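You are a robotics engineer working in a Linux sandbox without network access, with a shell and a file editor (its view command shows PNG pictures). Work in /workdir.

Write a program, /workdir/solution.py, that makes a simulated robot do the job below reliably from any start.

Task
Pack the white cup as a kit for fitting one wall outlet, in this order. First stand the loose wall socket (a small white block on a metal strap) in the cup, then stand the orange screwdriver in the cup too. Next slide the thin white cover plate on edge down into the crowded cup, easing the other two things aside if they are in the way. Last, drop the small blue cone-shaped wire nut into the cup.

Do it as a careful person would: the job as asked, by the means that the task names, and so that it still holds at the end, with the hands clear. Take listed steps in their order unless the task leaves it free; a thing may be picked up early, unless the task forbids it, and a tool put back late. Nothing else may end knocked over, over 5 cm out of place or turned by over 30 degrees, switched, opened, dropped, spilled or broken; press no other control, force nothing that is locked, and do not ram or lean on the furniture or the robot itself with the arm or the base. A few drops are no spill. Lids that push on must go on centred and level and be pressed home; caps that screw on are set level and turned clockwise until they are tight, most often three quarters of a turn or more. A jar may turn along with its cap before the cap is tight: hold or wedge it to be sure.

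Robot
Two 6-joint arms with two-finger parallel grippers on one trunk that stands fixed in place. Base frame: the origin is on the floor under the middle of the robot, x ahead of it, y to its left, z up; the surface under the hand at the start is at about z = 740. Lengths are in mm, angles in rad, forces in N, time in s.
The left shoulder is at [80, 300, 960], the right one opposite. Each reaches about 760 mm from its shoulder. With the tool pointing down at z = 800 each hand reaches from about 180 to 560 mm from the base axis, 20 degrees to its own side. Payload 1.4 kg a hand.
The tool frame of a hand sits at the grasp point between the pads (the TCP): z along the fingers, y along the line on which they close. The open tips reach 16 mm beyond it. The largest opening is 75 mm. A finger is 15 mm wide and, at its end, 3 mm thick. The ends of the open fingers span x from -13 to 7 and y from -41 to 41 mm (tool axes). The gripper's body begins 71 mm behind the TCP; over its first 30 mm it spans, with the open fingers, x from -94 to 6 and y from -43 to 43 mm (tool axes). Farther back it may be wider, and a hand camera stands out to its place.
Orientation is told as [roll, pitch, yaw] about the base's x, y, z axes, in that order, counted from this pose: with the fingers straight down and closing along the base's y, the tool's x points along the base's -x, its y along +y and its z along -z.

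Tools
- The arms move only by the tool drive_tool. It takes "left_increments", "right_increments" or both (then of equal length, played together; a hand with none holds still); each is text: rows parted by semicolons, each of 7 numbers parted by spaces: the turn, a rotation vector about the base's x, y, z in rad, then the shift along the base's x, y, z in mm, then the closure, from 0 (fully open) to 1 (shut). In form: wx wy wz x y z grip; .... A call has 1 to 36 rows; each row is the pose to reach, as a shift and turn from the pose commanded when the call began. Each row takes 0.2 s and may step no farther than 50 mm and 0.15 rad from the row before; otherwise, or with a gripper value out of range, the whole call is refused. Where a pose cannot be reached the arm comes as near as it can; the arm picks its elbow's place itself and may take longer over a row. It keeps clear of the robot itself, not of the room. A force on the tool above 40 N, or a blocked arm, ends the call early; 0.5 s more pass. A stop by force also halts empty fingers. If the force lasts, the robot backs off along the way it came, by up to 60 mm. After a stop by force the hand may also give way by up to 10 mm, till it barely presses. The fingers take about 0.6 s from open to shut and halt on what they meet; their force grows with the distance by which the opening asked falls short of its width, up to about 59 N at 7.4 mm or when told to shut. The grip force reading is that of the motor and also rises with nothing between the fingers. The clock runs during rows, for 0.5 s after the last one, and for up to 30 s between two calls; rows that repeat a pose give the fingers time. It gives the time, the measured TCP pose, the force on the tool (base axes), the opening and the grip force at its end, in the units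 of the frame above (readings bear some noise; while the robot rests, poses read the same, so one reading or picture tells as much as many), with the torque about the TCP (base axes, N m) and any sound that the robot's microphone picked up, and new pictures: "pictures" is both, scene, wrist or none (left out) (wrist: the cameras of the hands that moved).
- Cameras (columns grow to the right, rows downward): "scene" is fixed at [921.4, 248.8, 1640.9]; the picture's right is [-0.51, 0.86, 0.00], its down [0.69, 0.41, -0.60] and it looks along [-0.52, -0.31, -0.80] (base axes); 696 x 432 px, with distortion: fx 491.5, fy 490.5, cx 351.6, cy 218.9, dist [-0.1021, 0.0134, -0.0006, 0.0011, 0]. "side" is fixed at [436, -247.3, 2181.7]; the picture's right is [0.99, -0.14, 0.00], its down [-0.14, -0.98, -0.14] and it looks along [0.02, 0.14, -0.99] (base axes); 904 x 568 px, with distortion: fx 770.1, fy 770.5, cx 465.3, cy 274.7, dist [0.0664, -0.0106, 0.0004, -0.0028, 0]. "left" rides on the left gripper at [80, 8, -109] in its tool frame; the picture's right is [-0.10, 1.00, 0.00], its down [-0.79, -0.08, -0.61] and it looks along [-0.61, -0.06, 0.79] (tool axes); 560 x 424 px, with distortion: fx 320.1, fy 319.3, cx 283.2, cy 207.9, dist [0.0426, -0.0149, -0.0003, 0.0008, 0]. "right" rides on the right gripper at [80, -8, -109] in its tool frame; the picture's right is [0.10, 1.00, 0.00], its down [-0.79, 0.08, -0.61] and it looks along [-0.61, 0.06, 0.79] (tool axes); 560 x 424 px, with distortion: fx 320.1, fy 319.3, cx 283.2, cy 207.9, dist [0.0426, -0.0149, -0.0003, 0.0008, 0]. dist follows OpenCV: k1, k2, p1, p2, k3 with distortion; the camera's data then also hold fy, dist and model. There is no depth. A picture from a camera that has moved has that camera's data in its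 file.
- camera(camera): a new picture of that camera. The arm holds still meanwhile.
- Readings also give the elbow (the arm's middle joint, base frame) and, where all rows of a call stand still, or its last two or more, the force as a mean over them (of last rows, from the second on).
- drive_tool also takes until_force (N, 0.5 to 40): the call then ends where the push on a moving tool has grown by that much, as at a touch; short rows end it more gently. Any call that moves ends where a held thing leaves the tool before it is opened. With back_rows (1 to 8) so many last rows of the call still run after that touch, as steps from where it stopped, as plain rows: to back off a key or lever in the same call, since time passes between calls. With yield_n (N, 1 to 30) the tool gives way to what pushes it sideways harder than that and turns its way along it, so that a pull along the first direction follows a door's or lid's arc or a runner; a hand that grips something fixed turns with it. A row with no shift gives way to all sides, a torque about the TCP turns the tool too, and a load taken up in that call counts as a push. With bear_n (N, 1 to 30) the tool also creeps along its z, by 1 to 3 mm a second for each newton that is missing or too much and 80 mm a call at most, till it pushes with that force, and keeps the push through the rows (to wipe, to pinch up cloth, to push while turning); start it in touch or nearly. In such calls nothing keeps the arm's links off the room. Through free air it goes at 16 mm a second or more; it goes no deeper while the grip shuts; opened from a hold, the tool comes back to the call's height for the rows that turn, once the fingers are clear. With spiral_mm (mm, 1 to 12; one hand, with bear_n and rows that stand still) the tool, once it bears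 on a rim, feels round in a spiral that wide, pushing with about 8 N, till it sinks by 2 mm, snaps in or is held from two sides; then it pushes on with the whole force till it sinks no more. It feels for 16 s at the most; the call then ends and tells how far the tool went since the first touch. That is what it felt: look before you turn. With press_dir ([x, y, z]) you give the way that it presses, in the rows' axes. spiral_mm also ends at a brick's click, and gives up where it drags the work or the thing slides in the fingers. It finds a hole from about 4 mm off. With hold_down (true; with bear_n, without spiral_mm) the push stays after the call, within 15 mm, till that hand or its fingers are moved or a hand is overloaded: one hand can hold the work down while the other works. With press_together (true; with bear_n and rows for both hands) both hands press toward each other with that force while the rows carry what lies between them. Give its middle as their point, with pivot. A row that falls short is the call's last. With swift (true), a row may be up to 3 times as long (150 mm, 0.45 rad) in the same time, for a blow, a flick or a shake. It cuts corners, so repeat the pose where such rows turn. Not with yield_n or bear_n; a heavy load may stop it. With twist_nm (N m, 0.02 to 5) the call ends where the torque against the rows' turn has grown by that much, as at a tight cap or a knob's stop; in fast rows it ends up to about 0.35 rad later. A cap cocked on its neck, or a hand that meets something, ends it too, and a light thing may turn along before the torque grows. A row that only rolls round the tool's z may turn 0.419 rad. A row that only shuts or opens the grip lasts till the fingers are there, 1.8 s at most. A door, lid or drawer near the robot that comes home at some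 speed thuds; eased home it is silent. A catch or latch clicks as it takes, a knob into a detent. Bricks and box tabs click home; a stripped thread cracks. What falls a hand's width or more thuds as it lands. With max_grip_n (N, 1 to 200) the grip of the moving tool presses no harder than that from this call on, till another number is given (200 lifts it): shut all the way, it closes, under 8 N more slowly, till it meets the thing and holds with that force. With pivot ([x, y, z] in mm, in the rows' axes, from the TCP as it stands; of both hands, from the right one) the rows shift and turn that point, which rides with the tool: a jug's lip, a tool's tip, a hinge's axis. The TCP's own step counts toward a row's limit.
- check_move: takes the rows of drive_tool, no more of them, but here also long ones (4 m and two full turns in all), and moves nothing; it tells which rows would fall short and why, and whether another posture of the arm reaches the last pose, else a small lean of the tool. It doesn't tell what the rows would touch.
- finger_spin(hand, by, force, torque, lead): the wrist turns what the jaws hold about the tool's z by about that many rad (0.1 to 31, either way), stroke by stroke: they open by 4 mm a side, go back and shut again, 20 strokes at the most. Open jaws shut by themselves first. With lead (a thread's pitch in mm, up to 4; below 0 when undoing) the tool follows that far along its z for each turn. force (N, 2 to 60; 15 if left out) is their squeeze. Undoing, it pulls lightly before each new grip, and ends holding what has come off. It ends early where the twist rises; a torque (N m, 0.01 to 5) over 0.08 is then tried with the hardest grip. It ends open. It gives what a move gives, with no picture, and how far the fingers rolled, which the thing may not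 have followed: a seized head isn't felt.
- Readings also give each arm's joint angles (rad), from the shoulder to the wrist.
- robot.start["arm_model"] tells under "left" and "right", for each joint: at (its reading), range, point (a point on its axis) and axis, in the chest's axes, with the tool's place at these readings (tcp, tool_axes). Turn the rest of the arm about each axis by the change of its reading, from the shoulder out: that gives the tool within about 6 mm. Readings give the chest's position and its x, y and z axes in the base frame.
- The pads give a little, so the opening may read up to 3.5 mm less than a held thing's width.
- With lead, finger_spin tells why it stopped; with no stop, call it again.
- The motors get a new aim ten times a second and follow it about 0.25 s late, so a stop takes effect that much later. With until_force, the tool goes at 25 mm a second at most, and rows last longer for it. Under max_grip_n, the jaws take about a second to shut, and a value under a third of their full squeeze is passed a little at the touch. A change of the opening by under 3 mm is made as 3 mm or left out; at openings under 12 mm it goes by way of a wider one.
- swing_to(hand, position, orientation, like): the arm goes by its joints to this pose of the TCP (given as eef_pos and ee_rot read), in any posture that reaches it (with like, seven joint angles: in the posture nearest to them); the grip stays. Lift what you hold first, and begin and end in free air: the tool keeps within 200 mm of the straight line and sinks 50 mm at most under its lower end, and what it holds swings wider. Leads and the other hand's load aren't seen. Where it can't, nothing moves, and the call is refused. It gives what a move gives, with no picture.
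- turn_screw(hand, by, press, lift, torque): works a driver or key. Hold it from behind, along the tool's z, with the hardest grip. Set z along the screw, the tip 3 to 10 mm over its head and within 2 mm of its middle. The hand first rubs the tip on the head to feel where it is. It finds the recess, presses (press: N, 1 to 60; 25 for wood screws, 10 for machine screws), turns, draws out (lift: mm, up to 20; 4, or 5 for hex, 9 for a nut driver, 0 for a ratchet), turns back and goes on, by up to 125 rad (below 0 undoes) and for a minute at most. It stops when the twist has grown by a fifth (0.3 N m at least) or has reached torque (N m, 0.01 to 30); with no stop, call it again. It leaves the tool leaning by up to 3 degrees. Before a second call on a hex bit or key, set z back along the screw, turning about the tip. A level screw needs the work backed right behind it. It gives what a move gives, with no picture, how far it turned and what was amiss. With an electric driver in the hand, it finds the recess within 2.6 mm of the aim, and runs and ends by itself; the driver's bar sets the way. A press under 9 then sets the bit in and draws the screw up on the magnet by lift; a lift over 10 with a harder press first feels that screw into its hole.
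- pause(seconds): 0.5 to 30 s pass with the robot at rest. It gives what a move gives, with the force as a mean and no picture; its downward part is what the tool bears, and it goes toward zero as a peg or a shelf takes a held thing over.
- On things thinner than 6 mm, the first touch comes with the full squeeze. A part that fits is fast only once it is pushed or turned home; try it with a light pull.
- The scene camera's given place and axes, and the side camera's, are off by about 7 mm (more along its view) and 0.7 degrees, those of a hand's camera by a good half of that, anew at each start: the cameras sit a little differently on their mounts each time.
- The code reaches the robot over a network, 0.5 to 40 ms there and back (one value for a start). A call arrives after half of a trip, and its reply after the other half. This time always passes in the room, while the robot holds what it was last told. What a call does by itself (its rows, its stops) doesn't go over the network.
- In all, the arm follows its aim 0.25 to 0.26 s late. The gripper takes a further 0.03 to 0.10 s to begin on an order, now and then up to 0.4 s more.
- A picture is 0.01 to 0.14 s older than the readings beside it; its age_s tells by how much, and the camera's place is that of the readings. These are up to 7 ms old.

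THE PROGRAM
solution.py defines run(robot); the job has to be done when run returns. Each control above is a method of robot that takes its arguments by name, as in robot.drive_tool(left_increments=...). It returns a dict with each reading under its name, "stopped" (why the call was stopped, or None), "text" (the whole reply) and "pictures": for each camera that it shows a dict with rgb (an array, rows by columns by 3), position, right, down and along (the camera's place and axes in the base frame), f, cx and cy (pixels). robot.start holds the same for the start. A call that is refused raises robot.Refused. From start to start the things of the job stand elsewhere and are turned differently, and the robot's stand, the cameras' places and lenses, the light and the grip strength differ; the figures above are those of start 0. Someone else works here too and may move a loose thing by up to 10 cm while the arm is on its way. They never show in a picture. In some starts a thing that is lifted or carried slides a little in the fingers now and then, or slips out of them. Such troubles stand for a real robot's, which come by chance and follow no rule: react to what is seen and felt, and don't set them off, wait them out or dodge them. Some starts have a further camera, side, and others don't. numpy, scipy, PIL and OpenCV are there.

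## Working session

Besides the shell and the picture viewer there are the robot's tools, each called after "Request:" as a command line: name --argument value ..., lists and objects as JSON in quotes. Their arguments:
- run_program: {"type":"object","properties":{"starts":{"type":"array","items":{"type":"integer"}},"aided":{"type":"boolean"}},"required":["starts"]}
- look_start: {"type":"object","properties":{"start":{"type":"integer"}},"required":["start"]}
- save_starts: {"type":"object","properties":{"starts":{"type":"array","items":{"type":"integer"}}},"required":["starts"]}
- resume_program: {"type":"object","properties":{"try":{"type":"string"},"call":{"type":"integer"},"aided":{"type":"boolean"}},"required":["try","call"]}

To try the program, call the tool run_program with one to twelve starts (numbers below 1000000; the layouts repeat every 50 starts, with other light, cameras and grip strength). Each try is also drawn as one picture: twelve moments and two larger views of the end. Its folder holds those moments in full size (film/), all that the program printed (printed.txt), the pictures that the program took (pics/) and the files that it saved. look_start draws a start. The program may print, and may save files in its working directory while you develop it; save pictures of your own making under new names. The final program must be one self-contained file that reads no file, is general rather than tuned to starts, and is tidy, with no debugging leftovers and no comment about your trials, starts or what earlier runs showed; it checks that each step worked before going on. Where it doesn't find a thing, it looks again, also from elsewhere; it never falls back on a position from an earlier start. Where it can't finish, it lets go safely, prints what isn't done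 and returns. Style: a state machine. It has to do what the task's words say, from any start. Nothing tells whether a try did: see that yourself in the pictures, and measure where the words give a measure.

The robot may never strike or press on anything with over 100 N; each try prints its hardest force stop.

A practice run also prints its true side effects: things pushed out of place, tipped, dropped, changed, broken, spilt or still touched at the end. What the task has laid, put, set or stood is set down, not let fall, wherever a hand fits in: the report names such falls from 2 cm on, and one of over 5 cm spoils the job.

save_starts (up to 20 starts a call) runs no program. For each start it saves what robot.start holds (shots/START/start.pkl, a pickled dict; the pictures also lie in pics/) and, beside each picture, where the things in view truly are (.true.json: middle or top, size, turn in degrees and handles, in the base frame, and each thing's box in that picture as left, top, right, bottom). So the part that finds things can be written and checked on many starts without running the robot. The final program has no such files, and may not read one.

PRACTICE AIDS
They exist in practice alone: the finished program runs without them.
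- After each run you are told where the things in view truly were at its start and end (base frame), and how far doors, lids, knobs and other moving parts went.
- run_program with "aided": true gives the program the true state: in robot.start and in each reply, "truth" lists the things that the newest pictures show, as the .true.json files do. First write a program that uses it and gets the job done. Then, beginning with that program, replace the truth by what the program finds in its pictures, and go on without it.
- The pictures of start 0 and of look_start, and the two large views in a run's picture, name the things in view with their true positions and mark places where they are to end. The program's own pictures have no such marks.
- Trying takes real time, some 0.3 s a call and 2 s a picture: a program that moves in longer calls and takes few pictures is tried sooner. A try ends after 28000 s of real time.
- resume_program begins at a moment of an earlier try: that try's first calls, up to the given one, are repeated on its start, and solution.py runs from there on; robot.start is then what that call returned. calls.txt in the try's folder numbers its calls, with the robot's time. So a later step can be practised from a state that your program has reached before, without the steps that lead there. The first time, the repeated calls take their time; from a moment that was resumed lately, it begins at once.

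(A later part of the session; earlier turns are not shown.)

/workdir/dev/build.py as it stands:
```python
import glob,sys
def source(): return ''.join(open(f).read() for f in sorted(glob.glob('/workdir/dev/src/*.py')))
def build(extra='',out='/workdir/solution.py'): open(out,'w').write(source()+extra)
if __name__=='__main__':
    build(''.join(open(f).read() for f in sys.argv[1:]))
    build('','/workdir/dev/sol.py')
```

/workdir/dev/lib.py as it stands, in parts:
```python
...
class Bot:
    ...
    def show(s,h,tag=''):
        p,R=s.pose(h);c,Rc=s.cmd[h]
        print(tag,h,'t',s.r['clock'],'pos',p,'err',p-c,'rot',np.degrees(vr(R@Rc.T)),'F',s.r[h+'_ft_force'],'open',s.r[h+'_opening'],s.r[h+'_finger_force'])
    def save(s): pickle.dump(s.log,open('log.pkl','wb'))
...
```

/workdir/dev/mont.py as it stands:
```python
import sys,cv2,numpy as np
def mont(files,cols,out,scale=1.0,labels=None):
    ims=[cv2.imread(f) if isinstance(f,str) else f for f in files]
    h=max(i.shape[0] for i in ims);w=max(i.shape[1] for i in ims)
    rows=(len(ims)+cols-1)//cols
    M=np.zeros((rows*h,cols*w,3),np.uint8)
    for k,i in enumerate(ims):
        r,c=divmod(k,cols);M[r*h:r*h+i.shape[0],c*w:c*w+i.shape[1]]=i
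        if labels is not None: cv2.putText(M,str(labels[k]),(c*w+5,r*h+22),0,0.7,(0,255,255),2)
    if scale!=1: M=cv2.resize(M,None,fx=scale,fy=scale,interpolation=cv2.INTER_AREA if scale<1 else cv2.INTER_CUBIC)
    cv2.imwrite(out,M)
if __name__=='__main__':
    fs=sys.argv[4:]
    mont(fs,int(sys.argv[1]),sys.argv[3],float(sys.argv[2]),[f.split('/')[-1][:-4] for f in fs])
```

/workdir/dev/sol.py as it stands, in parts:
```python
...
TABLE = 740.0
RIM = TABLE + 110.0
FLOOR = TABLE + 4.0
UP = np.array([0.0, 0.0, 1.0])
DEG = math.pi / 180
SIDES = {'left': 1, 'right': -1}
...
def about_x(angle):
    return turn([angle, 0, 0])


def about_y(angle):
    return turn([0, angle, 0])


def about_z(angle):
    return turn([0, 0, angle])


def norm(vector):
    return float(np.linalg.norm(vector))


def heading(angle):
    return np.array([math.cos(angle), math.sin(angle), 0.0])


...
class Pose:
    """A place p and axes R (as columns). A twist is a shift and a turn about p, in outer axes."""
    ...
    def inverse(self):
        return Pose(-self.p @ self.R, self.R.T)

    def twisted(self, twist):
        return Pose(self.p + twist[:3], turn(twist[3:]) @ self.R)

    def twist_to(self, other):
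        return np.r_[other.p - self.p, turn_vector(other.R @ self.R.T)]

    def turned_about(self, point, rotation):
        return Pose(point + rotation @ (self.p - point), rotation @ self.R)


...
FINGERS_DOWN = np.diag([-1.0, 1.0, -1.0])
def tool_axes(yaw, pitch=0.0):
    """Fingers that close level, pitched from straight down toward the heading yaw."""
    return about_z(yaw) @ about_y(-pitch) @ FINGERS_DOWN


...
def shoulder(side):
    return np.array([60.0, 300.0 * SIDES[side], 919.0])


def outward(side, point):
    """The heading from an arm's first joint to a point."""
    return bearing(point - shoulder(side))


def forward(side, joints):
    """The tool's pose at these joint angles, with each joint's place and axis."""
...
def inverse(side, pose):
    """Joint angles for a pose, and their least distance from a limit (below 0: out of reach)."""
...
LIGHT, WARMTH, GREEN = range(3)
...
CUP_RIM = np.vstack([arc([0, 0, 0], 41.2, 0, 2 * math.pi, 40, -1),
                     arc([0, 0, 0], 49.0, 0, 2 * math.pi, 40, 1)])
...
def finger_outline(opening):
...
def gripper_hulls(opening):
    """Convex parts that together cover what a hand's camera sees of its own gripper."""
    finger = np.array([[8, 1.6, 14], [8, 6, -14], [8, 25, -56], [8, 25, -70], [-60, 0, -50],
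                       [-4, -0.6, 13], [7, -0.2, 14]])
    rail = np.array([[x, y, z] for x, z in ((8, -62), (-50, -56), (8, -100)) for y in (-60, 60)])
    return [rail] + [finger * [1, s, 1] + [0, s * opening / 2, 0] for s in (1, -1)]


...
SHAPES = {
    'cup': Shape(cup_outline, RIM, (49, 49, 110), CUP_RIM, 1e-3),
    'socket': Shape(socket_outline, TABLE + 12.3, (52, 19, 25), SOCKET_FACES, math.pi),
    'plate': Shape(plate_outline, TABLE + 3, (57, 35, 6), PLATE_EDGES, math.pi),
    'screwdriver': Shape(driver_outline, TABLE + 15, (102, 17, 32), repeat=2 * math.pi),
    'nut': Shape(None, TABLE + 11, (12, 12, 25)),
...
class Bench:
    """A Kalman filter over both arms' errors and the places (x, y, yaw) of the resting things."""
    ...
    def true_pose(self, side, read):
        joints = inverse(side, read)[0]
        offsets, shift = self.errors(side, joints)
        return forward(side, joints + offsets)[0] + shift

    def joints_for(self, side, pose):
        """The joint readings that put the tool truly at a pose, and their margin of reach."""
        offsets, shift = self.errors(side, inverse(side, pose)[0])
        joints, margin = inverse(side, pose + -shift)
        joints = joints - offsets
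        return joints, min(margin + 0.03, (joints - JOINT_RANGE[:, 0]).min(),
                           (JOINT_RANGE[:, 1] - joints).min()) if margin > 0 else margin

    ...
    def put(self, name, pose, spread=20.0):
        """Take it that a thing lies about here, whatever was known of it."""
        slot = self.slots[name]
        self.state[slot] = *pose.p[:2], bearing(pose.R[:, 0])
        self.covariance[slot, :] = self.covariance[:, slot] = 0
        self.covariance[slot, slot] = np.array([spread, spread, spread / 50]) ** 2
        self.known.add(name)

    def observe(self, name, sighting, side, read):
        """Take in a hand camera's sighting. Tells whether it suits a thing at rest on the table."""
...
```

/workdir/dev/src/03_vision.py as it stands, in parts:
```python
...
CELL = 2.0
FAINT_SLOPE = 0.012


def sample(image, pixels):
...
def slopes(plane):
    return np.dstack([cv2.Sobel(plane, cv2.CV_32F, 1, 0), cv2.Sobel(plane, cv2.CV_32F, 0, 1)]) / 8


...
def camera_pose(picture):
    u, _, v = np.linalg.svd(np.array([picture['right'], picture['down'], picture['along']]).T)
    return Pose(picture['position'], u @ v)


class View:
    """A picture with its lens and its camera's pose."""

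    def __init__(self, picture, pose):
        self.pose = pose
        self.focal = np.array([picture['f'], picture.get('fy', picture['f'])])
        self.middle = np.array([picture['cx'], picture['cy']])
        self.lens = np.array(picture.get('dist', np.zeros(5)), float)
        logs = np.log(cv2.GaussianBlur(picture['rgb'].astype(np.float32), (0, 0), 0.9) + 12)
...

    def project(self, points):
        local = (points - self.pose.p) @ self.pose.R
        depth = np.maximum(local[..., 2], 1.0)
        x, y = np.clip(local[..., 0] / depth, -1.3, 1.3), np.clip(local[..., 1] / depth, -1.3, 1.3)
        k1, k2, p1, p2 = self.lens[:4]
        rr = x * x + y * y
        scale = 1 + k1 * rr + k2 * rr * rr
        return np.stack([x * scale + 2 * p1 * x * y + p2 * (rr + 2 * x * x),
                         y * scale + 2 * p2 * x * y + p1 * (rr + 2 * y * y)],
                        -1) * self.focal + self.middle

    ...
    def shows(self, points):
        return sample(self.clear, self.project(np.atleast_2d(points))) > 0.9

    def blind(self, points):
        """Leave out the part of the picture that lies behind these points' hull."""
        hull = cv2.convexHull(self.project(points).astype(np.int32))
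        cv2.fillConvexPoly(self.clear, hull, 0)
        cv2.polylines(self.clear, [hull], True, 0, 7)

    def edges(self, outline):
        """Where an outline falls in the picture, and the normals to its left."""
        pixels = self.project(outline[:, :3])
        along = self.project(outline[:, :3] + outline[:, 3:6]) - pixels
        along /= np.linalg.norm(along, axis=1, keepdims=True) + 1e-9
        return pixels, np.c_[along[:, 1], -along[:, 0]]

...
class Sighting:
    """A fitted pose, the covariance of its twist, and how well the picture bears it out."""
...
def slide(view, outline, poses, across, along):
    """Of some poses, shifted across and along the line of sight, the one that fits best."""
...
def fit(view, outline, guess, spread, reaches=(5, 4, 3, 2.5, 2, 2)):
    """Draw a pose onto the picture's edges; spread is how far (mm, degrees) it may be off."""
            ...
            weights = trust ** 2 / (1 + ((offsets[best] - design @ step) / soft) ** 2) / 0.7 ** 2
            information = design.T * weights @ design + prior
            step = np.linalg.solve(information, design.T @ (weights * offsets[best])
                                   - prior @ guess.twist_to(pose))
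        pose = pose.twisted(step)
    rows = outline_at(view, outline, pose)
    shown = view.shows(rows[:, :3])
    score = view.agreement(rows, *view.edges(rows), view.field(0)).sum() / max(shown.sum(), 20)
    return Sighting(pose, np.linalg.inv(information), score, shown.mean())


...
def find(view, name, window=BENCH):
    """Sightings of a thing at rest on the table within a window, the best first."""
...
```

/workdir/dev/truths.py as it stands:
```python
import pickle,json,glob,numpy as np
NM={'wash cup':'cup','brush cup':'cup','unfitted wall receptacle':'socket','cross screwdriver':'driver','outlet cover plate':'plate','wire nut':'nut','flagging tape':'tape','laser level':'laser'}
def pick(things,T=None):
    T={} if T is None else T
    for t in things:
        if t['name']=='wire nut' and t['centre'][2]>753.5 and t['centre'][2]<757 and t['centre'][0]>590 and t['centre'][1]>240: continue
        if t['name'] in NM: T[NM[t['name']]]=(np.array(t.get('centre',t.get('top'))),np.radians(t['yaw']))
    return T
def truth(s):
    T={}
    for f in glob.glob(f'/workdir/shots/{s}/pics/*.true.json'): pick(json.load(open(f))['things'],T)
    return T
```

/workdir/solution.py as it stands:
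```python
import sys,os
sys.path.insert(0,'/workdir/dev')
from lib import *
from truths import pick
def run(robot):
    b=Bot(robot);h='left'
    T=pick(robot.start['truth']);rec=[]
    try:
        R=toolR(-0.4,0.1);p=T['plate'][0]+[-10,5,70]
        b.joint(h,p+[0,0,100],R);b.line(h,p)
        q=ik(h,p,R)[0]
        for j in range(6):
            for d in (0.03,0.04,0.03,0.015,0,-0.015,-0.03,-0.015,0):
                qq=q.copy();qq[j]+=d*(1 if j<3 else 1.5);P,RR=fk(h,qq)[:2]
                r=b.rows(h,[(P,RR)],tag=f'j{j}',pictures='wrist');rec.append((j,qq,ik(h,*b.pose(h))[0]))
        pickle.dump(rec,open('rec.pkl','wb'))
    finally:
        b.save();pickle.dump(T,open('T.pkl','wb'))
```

```bash
cd /workdir; python3 - <<'E'
p='dev/src/03_vision.py';s=open(p).read()
a=s.index('class View:');b=s.index('    def project(self')
s=s[:a]+'''class Camera:
    """A camera's lens and pose, and the part of its picture that nothing known hides."""

    def __init__(self, picture, pose):
        self.pose = pose
        self.focal = np.array([picture['f'], picture.get('fy', picture['f'])])
        self.middle = np.array([picture['cx'], picture['cy']])
        self.lens = np.array(picture.get('dist', np.zeros(5)), float)
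        self.clear = np.zeros(picture['rgb'].shape[:2], np.float32)
        self.clear[3:-3, 3:-3] = 1

'''+s[b:]
s=s.replace('''    def edges(self, outline):''','''
class View(Camera):
    """A picture, as planes of lightness and colour with their slopes."""

    def __init__(self, picture, pose):
        super().__init__(picture, pose)
        logs = np.log(cv2.GaussianBlur(picture['rgb'].astype(np.float32), (0, 0), 0.9) + 12)
        red, green, blue = logs.transpose(2, 0, 1)
        self.planes = np.dstack([logs.mean(2), red - blue, green - (red + blue) / 2])
        self.planes -= np.median(self.planes, axis=(0, 1))
        self.slopes = np.dstack([slopes(self.planes[..., LIGHT]),
                                 slopes(cv2.GaussianBlur(self.planes[..., WARMTH], (0, 0), 0.8))])
        self.fields = {}

    def edges(self, outline):''')
s=s.replace('''    return Sighting(pose, np.linalg.inv(information), score, shown.mean())''','''    covariance = np.linalg.inv(information)
    covariance[:3, :3] += np.outer(pose.p - view.pose.p, pose.p - view.pose.p) * SIZE_DOUBT ** 2
    return Sighting(pose, covariance, score, shown.mean())''')
s=s.replace("FAINT_SLOPE = 0.012\n","FAINT_SLOPE = 0.012\nSIZE_DOUBT = 0.006\n")
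open(p,'w').write(s)
E
cat > dev/src/05_hand.py <<'E'


# --------------------------------------------------------------------------------------- hands

FULL_OPENING = 75.0


class Dropped(Trouble):
    """What a hand held is no longer in it."""


class Load:
    """A thing in a hand, with its pose in the tool's axes."""

    def __init__(self, name, pose):
        self.name, self.pose = name, pose

    def corners(self):
        length, width, top = SHAPES[self.name].half
        if self.name == 'screwdriver':
            slices = [(-102, 14, 14), (-50, 17, 17), (5, 13, 13), (55, 3, 3), (102, 3, 3)]
        else:
            slices = [(x * length, width, top / 2) for x in (-1, 0, 1)]
        return self.pose @ [[x, a * y, b * z] for x, y, z in slices for a in (-1, 1) for b in (-1, 1)]


class Hand:
    """One arm. Its methods take and give true poses, by way of the errors found so far."""

    def __init__(self, robot, side, bench):
        self.robot, self.side, self.bench = robot, side, bench
        self.take_readings(robot.start)
        self.aim = self.read            # the pose last commanded, as the readings would give it
        self.lead = np.zeros(6)         # how far the aim has to lead the goal, against friction
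        self.closure = 0.0
        self.load = None
        self.picture = robot.start['pictures'][side]
        self.given_mount = self.read.inverse() @ camera_pose(self.picture)
        self.mount, self.mount_errors = self.given_mount, []
        self.refine_mount(self.picture)

    def take_readings(self, reply):
        roll, pitch, yaw = reply[self.side + '_ee_rot']
        self.read = Pose(reply[self.side + '_eef_pos'],
                         about_z(yaw) @ about_y(pitch) @ about_x(roll) @ FINGERS_DOWN)
        self.opening = reply[self.side + '_opening']

    @property
    def pose(self):
        return self.bench.true_pose(self.side, self.read)

    def margin(self, pose):
        return self.bench.joints_for(self.side, pose)[1]

    def as_read(self, pose):
        return forward(self.side, self.bench.joints_for(self.side, pose)[0])[0]

    # --- seeing

    def refine_mount(self, picture):
        """Find how the camera truly sits from where it sees the open fingers."""
        view, fingers = View(picture, self.mount), finger_outline(self.opening)
        guess = Pose()
        if len(self.mount_errors) < 3:
            guess = slide(view, lambda eye: fingers, [guess], 11, 10)
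        seen = fit(view, lambda eye: fingers, guess, (6, 6, 6, 0.2, 0.2, 0.2))
        if seen.score > 0.65:
            self.mount_errors.append(self.given_mount.twist_to(seen.pose.inverse() @ self.mount))
            self.mount = self.given_mount.twisted(np.median(self.mount_errors, axis=0))

    def shade(self, camera, tool, load=True):
        """Leave out of a picture what the gripper and its load hide."""
        for hull in gripper_hulls(self.opening):
            camera.blind(tool @ hull)
        if load and self.load:
            camera.blind(tool @ self.load.corners())
        return camera

    def shoot(self):
        self.picture = self.robot.camera(camera=self.side)['pictures'][self.side]
        self.read = camera_pose(self.picture) @ self.given_mount.inverse()
        if self.opening > 50 and not self.load and len(self.mount_errors) < 7:
            self.refine_mount(self.picture)

    def view(self):
        """The last picture, placed in the room."""
        return self.shade(View(self.picture, self.pose @ self.mount), self.pose)

    def own_view(self):
        """The last picture, placed in the tool's axes."""
        return self.shade(View(self.picture, self.mount), Pose(), load=False)

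    # --- moving

    def drive(self, aims, **options):
        """Command these aims as rows. Tells why the robot stopped short, if it did."""
        for first in range(0, len(aims), 36):
            batch = aims[first:first + 36]
            twists = [self.aim.twist_to(aim) for aim in batch]
            rows = '; '.join(' '.join('%.4f' % v for v in (*t[3:], *t[:3], self.closure))
                             for t in twists)
            reply = self.robot.drive_tool(**{self.side + '_increments': rows}, **options)
            self.take_readings(reply)
            self.aim = batch[-1]
            if reply['stopped']:
                self.aim, self.lead = self.read, np.zeros(6)
                return reply['stopped']
        return None

    def follow(self, goals, step=40.0, **options):
        """Pass through goals (as read), in rows of at most a step."""
        aims = [self.aim]
        for goal in goals:
            start = aims[-1]
            twist = start.twist_to(goal.twisted(self.lead))
            count = max(1, math.ceil(max(norm(twist[:3]) / step, norm(twist[3:]) / 0.13)))
            aims += [start.twisted(twist * k / count) for k in range(1, count + 1)]
        return self.drive(aims[1:], **options)

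    def move(self, *poses, step=15.0, **options):
        """Go through poses in straight lines."""
        return self.follow([self.as_read(pose) for pose in poses], step, **options)

    def settle(self, pose, tolerance=1.0, tries=4):
        """Lead the aim until the soft joints have come to a pose. Gives the distance left."""
        goal = self.as_read(pose)
        for attempt in range(tries + 1):
            error = self.read.twist_to(goal)
            miss = max(norm(error[:3]), 60 * norm(error[3:]))
            if miss <= tolerance or attempt == tries:
                return miss
            self.lead = goal.twist_to(self.aim) + error * (0.9 if attempt == 0 else 0.7)
            if self.follow([goal]):
                return miss

    def set_fingers(self, opening, force=None):
        self.closure = 1 - opening / FULL_OPENING
        self.drive([self.aim] * (6 if force else 3), **({'max_grip_n': force} if force else {}))
E
cat > dev/x_common.py <<'E'


# ===== practice only =====
import pickle, os
np.set_printoptions(precision=1, suppress=True, linewidth=200)
TN={'wash cup':'cup','brush cup':'cup','unfitted wall receptacle':'socket','cross screwdriver':'screwdriver','outlet cover plate':'plate','wire nut':'nut'}
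class Spy:
    def __init__(s,robot):
        s.rb=robot;s.start=robot.start;s.Refused=robot.Refused;s.log=[('start',{},robot.start)];s.T={};s.raw={};s.note(robot.start);s.last=robot.start
    def note(s,r):
        for t in r.get('truth') or []:
            if t['name'] not in TN: continue
            c=t.get('centre',t.get('top'));n=TN[t['name']]
            if n=='nut' and 753.5<c[2]<757 and c[0]>590 and c[1]>240 and t.get('tilt',0)<2: continue
            s.raw[n]=t;s.T[n]=Pose([c[0],c[1],RIM if n=='cup' else c[2]],about_z((t['yaw']+(90 if n in('plate','socket') else 0))*DEG))
    def __getattr__(s,k):
        def f(**kw):
            r=getattr(s.rb,k)(**kw);s.log.append((k,kw,r));s.note(r)
            if 'clock' in r: s.last=r
            if r.get('stopped'): print('   STOP',len(s.log)-1,r['stopped'])
            return r
        return f
    def tell(s,tag,*names):
        s.camera(camera='side' if 'side' in s.start['pictures'] else 'scene')
        if not s.raw: return
        for n in names:
            t=s.raw[n];c=np.array(t.get('centre',t.get('top')))
            print('   T',tag,n,c if n=='cup' else c-np.r_[s.T['cup'].p[:2],0],'yaw',t['yaw'],'tilt',t.get('tilt'),t.get('foot_top_z'))
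    def save(s): pickle.dump(s.log,open('log.pkl','wb'))
E
cat > dev/plan0.py <<'E'
import sys,pickle,time;sys.path.insert(0,'/workdir/dev')
import build;build.build('','/workdir/dev/sol.py')
from sol import *
from truths import truth
np.set_printoptions(precision=2,suppress=True,linewidth=200)
def grasp(x,z,phi,lean=0): return Pose([x,0,z],about_x(lean)@about_y(phi-90*DEG).T.T@np.array([[1,0,0],[0,-1,0],[0,0,-1.]]))
G=grasp(0,0,60*DEG);print(G.R.T@[1,0,0])
print('insertion pitch range by r (z=850..975)')
for r in range(400,740,30):
    print(r,[ (lambda L:(L[0],L[-1]) if L else None)([p for p in range(30,100) if all(inverse('left',Pose([60+r,300,z],tool_axes(0,p*DEG)))[1]>.07 for z in zs)]) for zs in((848,975),(900,1030))])
for n,key,x,z in(('socket','socket',-44,0),('plate','plate',-50,12)):
    out=[]
    for s in range(40):
        T=truth(s);P,y=T[key];best=-9;best2=-9
        for flip in(0,1):
            O=Pose(P,about_z(y+math.pi/2+flip*math.pi))
            for phi in(65,70,75,80):
                g=O@grasp(x,z,phi*DEG);best=max(best,min(inverse('left',g)[1],inverse('left',g+UP*70)[1]))
            for h in SIDES:
              for phi in range(65,135,5):
                for xx in(-20,0,20):
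                    g=O@grasp(xx,z,phi*DEG);best2=max(best2,min(inverse(h,g)[1],inverse(h,g+UP*70)[1]))
        out.append((s,best,best2))
    print(n,'direct',sum(o[1]>.07 for o in out),[o[0] for o in out if o[1]>.07],'no shift grasp',[(o[0],round(o[2],2)) for o in out if o[2]<.1])
E
python3 dev/plan0.py
```

```text
[0.87 0.   0.5 ]
insertion pitch range by r (z=850..975)
400 [(30, 77), (30, 84)]
430 [(30, 79), (30, 86)]
460 [(30, 81), (30, 87)]
490 [(30, 84), (30, 90)]
520 [(30, 87), (30, 92)]
550 [(30, 90), (36, 94)]
580 [(36, 93), (42, 97)]
610 [(42, 97), (48, 99)]
640 [(48, 99), (54, 99)]
670 [(55, 99), (61, 99)]
700 [(63, 99), (68, 99)]
730 [(72, 99), (77, 99)]
socket direct 26 [4, 7, 8, 9, 10, 11, 12, 13, 14, 15, 16, 19, 21, 22, 23, 25, 26, 27, 28, 30, 31, 33, 35, 37, 38, 39] no shift grasp []
plate direct 25 [3, 4, 5, 6, 7, 8, 9, 11, 12, 13, 14, 15, 16, 17, 21, 22, 23, 28, 30, 31, 32, 34, 36, 37, 38] no shift grasp []
```

```bash
cd /workdir; cat > dev/src/06_plan.py <<'E'


# ------------------------------------------------------------------------------------ planning

MIN_MARGIN = 0.04       # least distance of a joint from its limit
LOW_CLUTTER = 34.0      # how high unseen things on the table are taken to stand


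def lattice(xs, ys, zs):
    return np.array(list(itertools.product(xs, ys, zs)), float)


GRIPPER_BODY = np.vstack([lattice((-94, -69, -44, -19, 6), (-43, -15, 15, 43), (-71, -101)),
                          lattice((-76, -44, -12), (-30, 30), (-130, -165)),
                          lattice((-140, -108), (-30, 0, 30), (-135, -195)),
                          lattice((67, 93), (-21, 21), (-105, -135)),
                          lattice((10, 38), (0,), (-118,))])
FINGER = np.array([[7, 0, 16], [-4, 0, 16], [7, 3, 14], [-4, 3, 14], [7.5, 4, 0], [-13, 3, 2],
                   [8, 6, -14], [-28, 5, -15], [8, 14, -35], [-46, 8, -35], [8, 23, -56],
                   [-30, 23, -56], [-60, 23, -56], [-85, 23, -56]])


def finger_points(opening):
    return np.vstack([FINGER * [1, s, 1] + [0, s * opening / 2, 0] for s in (1, -1)])


class Block:
    """An upright obstacle whose footprint is a rectangle with a border."""

    def __init__(self, pose, length, width, border, top):
        self.pose, self.half, self.border, self.top = pose, np.array([length, width]), border, top

    def gap(self, points):
        local = np.abs((points - self.pose.p) @ self.pose.R[:, :2]) - self.half
        level = np.linalg.norm(np.maximum(local, 0), axis=-1) + np.minimum(local.max(-1), 0)
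        return np.maximum(level - self.border, points[..., 2] - self.top).min()


CHEST = Block(Pose([0, 0, 0]), 125, 420, 0, 935)


def thing_block(name, pose):
    length, width, top = SHAPES[name].half
    if length == width:
        return Block(pose, 0, 0, length, TABLE + top)
    return Block(pose, length, width, 0, TABLE + top)


def gap(blocks, points):
    return min(block.gap(points) for block in blocks)


def hand_gap(blocks, pose, opening, load=None):
    """How far a gripper and its load are from the obstacles and, near enough, from the table."""
    points = np.vstack([GRIPPER_BODY, finger_points(opening)] + ([load.corners()] if load else []))
    points = pose @ points
    return min(gap(blocks, points), points[:, 2].min() - TABLE - LOW_CLUTTER)


def joint_path(side, stops):
    """Poses along even sweeps of the joints from each stop to the next."""
    joints = [inverse(side, stop)[0] for stop in stops]
    path = []
    for a, b in zip(joints, joints[1:]):
        count = max(2, math.ceil(max(np.abs(b - a) / [0.05, 0.06, 0.08, 0.11, 0.11, 0.12])))
        path += [forward(side, a + (b - a) * k / count)[0] for k in (*range(1, count + 1), count)]
    return path


def perch(side, point):
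    """A high, half-folded pose that faces a point."""
    yaw = outward(side, point)
    return Pose(shoulder(side) + heading(yaw) * 400 + UP * 135, tool_axes(yaw, 40 * DEG))


def route(hand, goal, blocks):
    """The plainest path to a goal that keeps clear of the obstacles, or else the clearest."""
    start, side = hand.pose, hand.side

    def clearance(pose):
        return hand_gap(blocks, pose, hand.opening, hand.load)

    def raised(pose):
        back = -heading(outward(side, pose.p))
        return [[]] + [[pose + shift] for shift in (UP * 60, UP * 40 + back * 70, UP * 130,
                                                    UP * 130 + back * 90)
                       if hand.margin(pose + shift) > 0]

    ways = [first + last for first in raised(start) for last in raised(goal)]
    ways.sort(key=len)
    ways += [way[:1] + [perch(side, start.p), perch(side, goal.p)] + way[1:] for way in ways]
    wanted = min(25.0, clearance(start) - 3, clearance(goal) - 3)
    best = None
    for way in ways:
        path = joint_path(side, [start] + way + [goal])
        least = min(clearance(pose) for pose in path)
        if least >= wanted:
            return path
        if best is None or least > best[0]:
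            best = least, path
    return best[1]


def viewpoints(hand, points, blocks, distance, steep=(35, 90), near=None):
    """Tool poses from which a hand's camera sees these points, the best first."""
    camera = hand.shade(Camera(hand.picture, hand.mount), Pose())
    target, side = points.mean(0), hand.side
    near_joints = inverse(side, near or hand.pose)[0]
    ranked = []
    for swing, slope, pitch, yaw, scale in itertools.product(
            (-50, -25, 0, 25, 50), (20, 30, 40, 50, 60, 72, 85), (-45, -30, -15, 0, 15, 30, 45, 60),
            (-28, 0, 28), (1.0, 1.35)):
        if not steep[0] <= slope <= steep[1]:
            continue
        azimuth = outward(side, target) + swing * DEG
        eye = target + distance * scale * (UP * math.sin(slope * DEG)
                                           - heading(azimuth) * math.cos(slope * DEG))
        axes = tool_axes(azimuth + yaw * DEG, pitch * DEG)
        pose = Pose(eye - axes @ hand.mount.p, axes)
        local = pose.inverse() @ points
        share = camera.shows(local).mean()
        if share > 0.5:
            joints, margin = inverse(side, pose)
            if margin > 0.06:
                off_middle = norm(camera.project(local.mean(0)) - camera.middle + [0, 70]) / 300
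                ranked.append((3 * share - scale - 0.3 * off_middle
                               - 0.25 * norm(joints - near_joints), pose))
    for _, pose in sorted(ranked, key=lambda item: -item[0]):
        if hand.margin(pose) > MIN_MARGIN and hand_gap(blocks, pose, hand.opening, hand.load) > 25:
            yield pose


def grasp_pose(along, above, slant):
    """The tool in a thing's axes; the fingers make the angle slant with the thing's x."""
    return Pose([along, 0, above], about_y(slant - math.pi / 2) @ np.diag([1.0, -1.0, -1.0]))
E
cat > dev/x1.py <<'E'

def travel(hand,goal,blocks):
    path=route(hand,goal,blocks);hand.lead=np.zeros(6)
    return hand.follow([hand.as_read(p) for p in path],45)
def blocks_of(B,skip=()):
    return [CHEST]+[thing_block(n,B.pose(n)) for n in B.known if n not in skip]
def look(hand,B,name,spy,win=130):
    hand.shoot();P=B.pose(name).p[:2];v=hand.view()
    S=find(v,name,np.array([P-win,P+win]))
    if not S or S[0].score<.6: print('   look miss',name,S and S[0].score);return False
    pre=S[0].pose.p-B.pose(name).p;ok=B.observe(name,S[0],hand.side,hand.read)
    print('   look',name,'%.2f %.2f'%(S[0].score,S[0].share),ok,'pre',pre,'vs truth',B.pose(name).p-spy.T[name].p);return ok
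def extent(B,name,extra=0):
    a,b,top=SHAPES[name].half
    X=B.pose(name)@lattice((-a-extra,0,a+extra),(-b-extra,0,b+extra),(0,))
    if name=='cup': X=B.pose(name)@np.vstack([CUP_RIM[40::4,:3],lattice((-30,30),(-30,30),(-70,))])
    return X
def inhand(hand,spread=(4,2,4,3,6,3)):
    hand.shoot();v=hand.own_view();L=hand.load;ol=SHAPES[L.name].outline
    g=slide(v,ol,[L.pose.turned_about(np.zeros(3),about_y(a*DEG)) for a in(0,-6,6)],5,5)
    S=fit(v,ol,g,spread);t=L.pose.twist_to(S.pose)
    print('   inhand %.2f %.2f'%(S.score,S.share),t[:3],np.degrees(t[3:]),'open',hand.opening)
    if S.score>.55: L.pose=S.pose
def pick(hand,B,spy,name,along,above,opening,force,slants):
    c=[]
    for flip in(0,1):
        for sl in slants:
            G=Pose(R=about_z(flip*math.pi))@grasp_pose(along,above(sl*DEG),sl*DEG);g=B.pose(name)@G
            c.append((min(hand.margin(g),hand.margin(g+UP*70),.15)-.001*abs(sl-slants[0]),flip,sl,G))
    m,flip,sl,G=max(c,key=lambda x:x[0]);print('grasp',name,m,flip,sl)
    F=Pose(R=about_z(flip*math.pi))
    hand.closure=1-opening/75
    g=B.pose(name)@G;u=(B.pose(name)@F).R[:,0]
    travel(hand,g+UP*70+u*25,blocks_of(B));look(hand,B,name,spy)
    g=B.pose(name)@G;hand.move(g+UP*30);hand.settle(g+UP*30,2);look(hand,B,name,spy,20)
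    g=B.pose(name)@G;hand.move(g+UP*10,step=8);print('   settle',hand.settle(g+UP*10,.8));hand.move(g,step=4);print('   settle',hand.settle(g,.8,2),hand.pose.twist_to(g)[:3])
    hand.set_fingers(0,force);print('   closed',hand.opening,spy.last[hand.side+'_finger_force'])
    hand.load=Load(name,hand.pose.inverse()@B.pose(name)@F);B.known.discard(name)
    hand.move(g+UP*30,g+UP*70);inhand(hand)
def run(robot):
    spy=Spy(robot)
    try: job(spy)
    finally: spy.save()
def job(spy):
    B=Bench();L=Hand(spy,'left',B)
    for n in SHAPES: B.put(n,spy.T[n])
    for n in('plate','socket'):
        travel(L,next(viewpoints(L,extent(B,n,30),blocks_of(B),230)),blocks_of(B));look(L,B,n,spy)
    travel(L,next(viewpoints(L,extent(B,'cup'),blocks_of(B),230,(30,50))),blocks_of(B));look(L,B,'cup',spy)
    pick(L,B,spy,'socket',-48.5,lambda s:12.5,45,30,(70,74,66))
    yaw=outward('left',B.pose('cup').p)
    def socket_at(a,h,lean):
        C=Pose(B.pose('cup').p,about_z(yaw));R=about_y(lean*DEG)@np.array([[0,0,-1.],[0,-1,0],[-1,0,0]])
        return C@Pose([a,0,FLOOR-RIM+h],R)@Pose([-52,0,-7.2])@L.load.pose.inverse()
    travel(L,next(viewpoints(L,extent(B,'cup'),blocks_of(B),230,(20,50),socket_at(4,122,0))),blocks_of(B));look(L,B,'cup',spy)
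    travel(L,socket_at(4,125,0),blocks_of(B));L.settle(socket_at(4,125,0),2);inhand(L);spy.tell('hover','socket','cup')
    L.move(socket_at(5,60,1),socket_at(11,12,3));L.settle(socket_at(11,12,3));spy.tell('low','socket','cup')
    L.move(socket_at(12,0,3),step=4);print(L.settle(socket_at(12,0,3),1,2));spy.tell('down','socket','cup');L.shoot()
    L.set_fingers(28);L.load=None;spy.tell('released','socket','cup')
    p=L.pose;L.move(p+UP*25-p.R[:,2]*10,p+UP*50-p.R[:,2]*60);spy.tell('away','socket','cup');L.set_fingers(75)
    travel(L,next(viewpoints(L,extent(B,'cup'),blocks_of(B),200,(50,90))),blocks_of(B));look(L,B,'cup',spy)
    pick(L,B,spy,'plate',-50,lambda s:-3+.7+16*math.sin(s)+4*math.cos(s),75,30,(72,76,68))
    def plate_at(a,h,lean=0):
        C=Pose(B.pose('cup').p,about_z(yaw));R=about_y(lean*DEG)@np.array([[0,0,-1.],[0,-1,0],[-1,0,0]])
        return C@Pose([a,0,FLOOR-RIM+h],R)@Pose([-57,0,0])@L.load.pose.inverse()
    travel(L,next(viewpoints(L,extent(B,'cup'),blocks_of(B),230,(20,50),plate_at(0,122))),blocks_of(B));look(L,B,'cup',spy)
    travel(L,plate_at(-2,125),blocks_of(B));L.settle(plate_at(-2,125),2);inhand(L);L.move(plate_at(-2,112));L.settle(plate_at(-2,112));spy.tell('hover','plate','cup')
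    for h in(80,40,15,5,0):
        L.move(plate_at(-2,h),step=8);print(h,L.settle(plate_at(-2,h),1,1),L.pose.twist_to(plate_at(-2,h))[:3],spy.last['left_ft_force']);spy.tell('h%d'%h,'plate','socket','cup')
    inhand(L);L.set_fingers(75);L.load=None
    p=L.pose;L.move(p+UP*25-p.R[:,2]*10,p+UP*50-p.R[:,2]*60);spy.tell('away','plate','socket','cup')
    travel(L,next(viewpoints(L,extent(B,'cup'),blocks_of(B),200,(50,90))),blocks_of(B));look(L,B,'cup',spy)
E
python3 dev/build.py dev/x_common.py dev/x1.py
```

```text
(no output)
```

Request:
run_program --starts '[22]' --aided true

```text
start 22: the program crashed; ended at 51 s after 42 calls; force stops 0; side effects: wash cup is still touched; new receptacle does not stay where it was left; picture: runs/007_start22/film.png
truly, at the start (base frame, mm): unfitted wall receptacle middle [363.0, 234.0, 752.0], turned -97.0 degrees; wash cup top [530.0, 104.0, 744.0], turned -5.0 degrees; cross screwdriver middle [399.0, -299.0, 755.0], turned 137.0 degrees; outlet cover plate middle [420.0, 133.0, 743.0], turned -2.0 degrees; wire nut middle [545.0, 185.0, 752.0], turned -107.0 degrees; laser level switch middle [574.0, -389.0, 841.0], turned to -0.0 degrees (shut 0.0, open 44.0); laser level middle [580.0, -400.0, 787.0], turned -75.0 degrees; flagging tape middle [460.0, -94.0, 755.0], turned -90.0 degrees; brush cup middle [530.0, 104.0, 795.0], turned -5.0 degrees; wire nut middle [654.0, 374.0, 755.0], turned -97.0 degrees; stud finder middle [420.0, -580.0, 756.0], turned 70.0 degrees; wire nut middle [682.0, 342.0, 755.0], turned -87.0 degrees; stud finder switch middle [405.0, -620.0, 778.0], turned to -0.0 degrees (shut 0.0, open 44.0); wire nut middle [654.0, 469.0, 755.0], turned -180.0 degrees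; wire nut middle [710.0, 311.0, 755.0], turned -171.0 degrees; wire nut middle [682.0, 438.0, 755.0], turned -175.0 degrees
truly, at the end (base frame, mm): unfitted wall receptacle middle [554.0, 97.0, 796.0], turned -110.0 degrees; cross screwdriver middle [399.0, -299.0, 755.0], turned 137.0 degrees; outlet cover plate middle [420.0, 133.0, 743.0], turned -2.0 degrees; wire nut middle [545.0, 185.0, 752.0], turned -107.0 degrees; brush cup middle [534.0, 103.0, 795.0], turned -5.0 degrees; laser level switch middle [574.0, -389.0, 841.0], turned to -0.0 degrees (shut 0.0, open 44.0); flagging tape middle [460.0, -94.0, 755.0], turned -90.0 degrees; laser level middle [580.0, -400.0, 787.0], turned -75.0 degrees; voltage pen switch middle [759.0, -27.0, 767.0], turned to -0.0 degrees (shut 0.0, open 44.0); wire nut middle [710.0, 311.0, 755.0], turned -171.0 degrees; wire nut middle [682.0, 342.0, 755.0], turned -87.0 degrees; voltage pen middle [813.0, -18.0, 751.0], turned 10.0 degrees; stud finder middle [420.0, -580.0, 756.0], turned 70.0 degrees; wire nut middle [654.0, 374.0, 755.0], turned -97.0 degrees; wire nut middle [738.0, 342.0, 755.0], turned 7.0 degrees; stud finder switch middle [405.0, -620.0, 778.0], turned to -0.0 degrees (shut 0.0, open 44.0)
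truly, parts that move: laser level switch turns from 0 (shut) to 44 (open) degrees: -0 at the start, -0 to -0 on the way, -0 at the end; stud finder switch turns from 0 (shut) to 44 (open) degrees: -0 at the start, -0 to -0 on the way, -0 at the end; voltage pen switch turns from 0 (shut) to 44 (open) degrees: -0 at the start, -0 to -0 on the way, -0 at the end; pendulum lock turns from 0 (shut) to 44 (open) degrees: -0 at the start, -0 to -0 on the way, -0 at the end
   look plate 0.91 0.98 True pre [-7.2  6.  -5.1] vs truth [-0.9 -2.7  0. ]
   look socket 0.87 1.00 True pre [-1.5 -1.9 -0.3] vs truth [-1.4 -1.8  0.3]
   look miss cup 0.5750874159993224
grasp socket 0.10981283216559445 0 74
   look socket 0.84 1.00 True pre [-0.7  2.5 -1. ] vs truth [-2.   0.7  0.3]
   look socket 0.91 0.79 True pre [0.9 0.4 0.4] vs truth [-1.9  0.7  0.3]
   settle 3.4520690654215076
   settle 1.4034814112103613 [-0.1 -0.6  1.3]
   closed 17.3 27.1
   inhand 0.84 0.58 [-0.6 -1.  -0.8] [-0.2 -0.9 -1.3] open 17.3
   look miss cup 0.589418840221957
   inhand 0.53 0.64 [3.3 5.8 0.7] [0.7 2.7 1.4] open 17.1
   T hover socket [  9.   0. 916.] yaw -113.0 tilt 90 [864.0, 969.0]
   T hover cup [530. 104. 795.] yaw -5.0 tilt 0 [740.0, 850.0]
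   T low socket [ 16.  -4. 796.] yaw -114.0 tilt 84 [742.0, 849.0]
   T low cup [530. 104. 795.] yaw -5.0 tilt 0 [740.0, 850.0]
12.28055704572455
   T down socket [ 20.  -6. 796.] yaw -113.0 tilt 85 [742.0, 849.0]
   T down cup [534. 103. 795.] yaw -5.0 tilt 0 [740.0, 850.0]
   T released socket [ 20.  -6. 796.] yaw -110.0 tilt 85 [742.0, 849.0]
   T released cup [534. 103. 795.] yaw -5.0 tilt 0 [740.0, 850.0]
Traceback (most recent call last):
  File "solution.py", line 1022, in run
    try: job(spy)
         ~~~^^^^^
  File "solution.py", line 1040, in job
    p=L.pose;L.move(p+UP*25-p.R[:,2]*10,p+UP*50-p.R[:,2]*60);spy.tell('away','socket','cup');L.set_fingers(75)
                    ~~~~~~~^~~~~~~~~~~~
TypeError: unsupported operand type(s) for -: 'Pose' and 'float'
```

```bash
cd /workdir; cat > dev/show.py <<'E'
import sys,pickle;sys.path.insert(0,'/workdir/dev')
from mont import mont
import numpy as np,cv2
run=sys.argv[1];L=pickle.load(open(run+'/log.pkl','rb'))
if len(sys.argv)==2:
    for i,(k,kw,r) in enumerate(L):
        if k=='drive_tool':
            h='left' if 'left_increments' in kw else 'right';t=kw[h+'_increments'].split(';')
            print(i,h[0],len(t),np.round(np.array(t[-1].split(),float)[3:],1),r[h+'_eef_pos'],r[h+'_ft_force'],r[h+'_opening'],r['stopped'] or '')
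        else: print(i,k,kw)
else:
    idx=list(map(int,sys.argv[2].split(',')));sc=float(sys.argv[3]) if len(sys.argv)>3 else .7
    ims=[np.ascontiguousarray((255*(list(L[i][2]['pictures'].values())[0]['rgb'][:,:,::-1]/255)**.8).astype(np.uint8)) for i in idx]
    mont(ims,min(len(idx),int(sys.argv[4]) if len(sys.argv)>4 else 3),'/workdir/dev/m1.png',sc,idx)
E
python3 dev/show.py runs/007_start22 | cut -c1-150
```

```text
0 start {}
1 l 8 [   4.1 -123.8  -61.7    0. ] [400.5, 177.8, 832.2] [0.7, 0.8, 1.6] 75.0 
2 camera {'camera': 'left'}
3 l 25 [-49.5  32.5  21.8   0. ] [349.5, 209.2, 848.3] [3.0, -1.2, -1.3] 75.0 
4 camera {'camera': 'left'}
5 l 18 [159.8 -58.3  62.6   0. ] [508.5, 150.6, 915.7] [1.8, -1.4, 0.5] 75.0 
6 camera {'camera': 'left'}
7 l 19 [-122.6   80.3  -75.6    0.4] [389.4, 228.2, 840.7] [-0.9, -0.6, 1.3] 45.0 
8 camera {'camera': 'left'}
9 l 4 [ 23.9  -0.3 -40.6   0.4] [407.1, 228.6, 801.4] [-6.0, 0.1, 0.7] 45.0 
10 l 1 [ 2.5  2.  -3.7  0.4] [410.2, 230.2, 797.3] [-8.0, 1.0, 1.3] 45.0 
11 camera {'camera': 'left'}
12 l 3 [  0.3  -0.1 -19.9   0.4] [414.4, 230.3, 778.9] [-1.8, -0.6, 2.1] 45.0 
13 l 1 [-3.7  0.4 -1.4  0.4] [410.8, 231.9, 774.4] [-2.8, 0.1, 0.9] 45.0 
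14 l 1 [-0.4 -0.8  2.1  0.4] [410.2, 231.6, 774.9] [0.9, -0.6, -0.3] 45.0 
15 l 1 [ 0.  -0.6  1.7  0.4] [409.9, 230.9, 775.0] [3.8, -0.6, -1.8] 45.0 
16 l 1 [ 0.2 -0.1  1.7  0.4] [408.1, 231.3, 774.7] [-0.8, 1.0, -0.3] 45.0 
17 l 3 [  0.   -0.  -10.    0.4] [410.7, 231.3, 772.6] [0.2, 0.1, 1.3] 45.0 
18 l 1 [-0.4 -0.5 -4.7  0.4] [410.9, 231.1, 767.9] [-8.9, 1.2, 1.9] 45.0 
19 l 1 [-0.5 -0.2 -0.4  0.4] [410.3, 231.4, 766.1] [-0.1, -0.4, 0.7] 45.0 
20 l 6 [0. 0. 0. 1.] [409.9, 230.9, 765.7] [-1.8, -0.2, 1.9] 17.3 
21 l 6 [-0.  0. 70.  1.] [406.7, 231.9, 823.6] [0.0, 1.2, -2.4] 17.3 
22 camera {'camera': 'left'}
23 l 15 [ 67.3 -43.1  46.5   1. ] [475.5, 188.2, 883.5] [0.5, -0.7, 1.6] 17.3 
24 camera {'camera': 'left'}
25 l 22 [ 65.  -82.7  73.6   1. ] [538.1, 106.8, 953.4] [-0.1, -0.4, 1.3] 17.1 
26 l 1 [ 2.  -1.3 -0.6  1. ] [539.7, 107.4, 949.1] [-4.3, 1.4, 0.7] 17.1 
27 l 1 [ 0.4 -1.4  2.5  1. ] [540.9, 104.8, 952.9] [0.6, 0.4, 1.0] 17.1 
28 camera {'camera': 'left'}
29 camera {'camera': 'side'}
30 l 9 [  10.6   -4.4 -112.7    1. ] [548.0, 100.9, 839.2] [-5.0, 2.6, 2.2] 17.1 
31 l 1 [2.6 0.  0.7 1. ] [551.6, 99.5, 840.9] [-4.0, 1.8, 0.5] 17.0 
32 l 1 [-0.5  1.  -0.7  1. ] [551.9, 100.3, 840.7] [-1.7, 1.0, 1.2] 17.0 
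33 l 1 [-0.7  0.5 -0.5  1. ] [550.8, 99.8, 839.7] [0.7, 0.2, -1.7] 17.0 
34 l 1 [0.1 0.8 0.2 1. ] [551.0, 100.6, 839.3] [-1.2, 0.2, 0.6] 17.0 
35 camera {'camera': 'side'}
36 l 4 [  0.9  -0.4 -12.    1. ] [556.4, 98.5, 838.7] [-2.5, 0.5, 3.7] 17.0 
37 l 1 [-4.1  1.9 -9.7  1. ] [557.2, 98.6, 838.3] [-7.0, 1.4, 3.5] 17.0 
38 l 1 [-3.8  1.4 -7.2  1. ] [557.8, 97.1, 838.1] [-3.6, 1.9, 4.6] 17.0 
39 camera {'camera': 'side'}
40 camera {'camera': 'left'}
41 l 3 [0.  0.  0.  0.6] [554.9, 98.5, 830.0] [-3.0, 1.7, 3.0] 28.0 
42 camera {'camera': 'side'}
```

```bash
cd /workdir; python3 dev/show.py runs/007_start22 6,11,22,24,28,40 0.9
```

```text
(no output)
```

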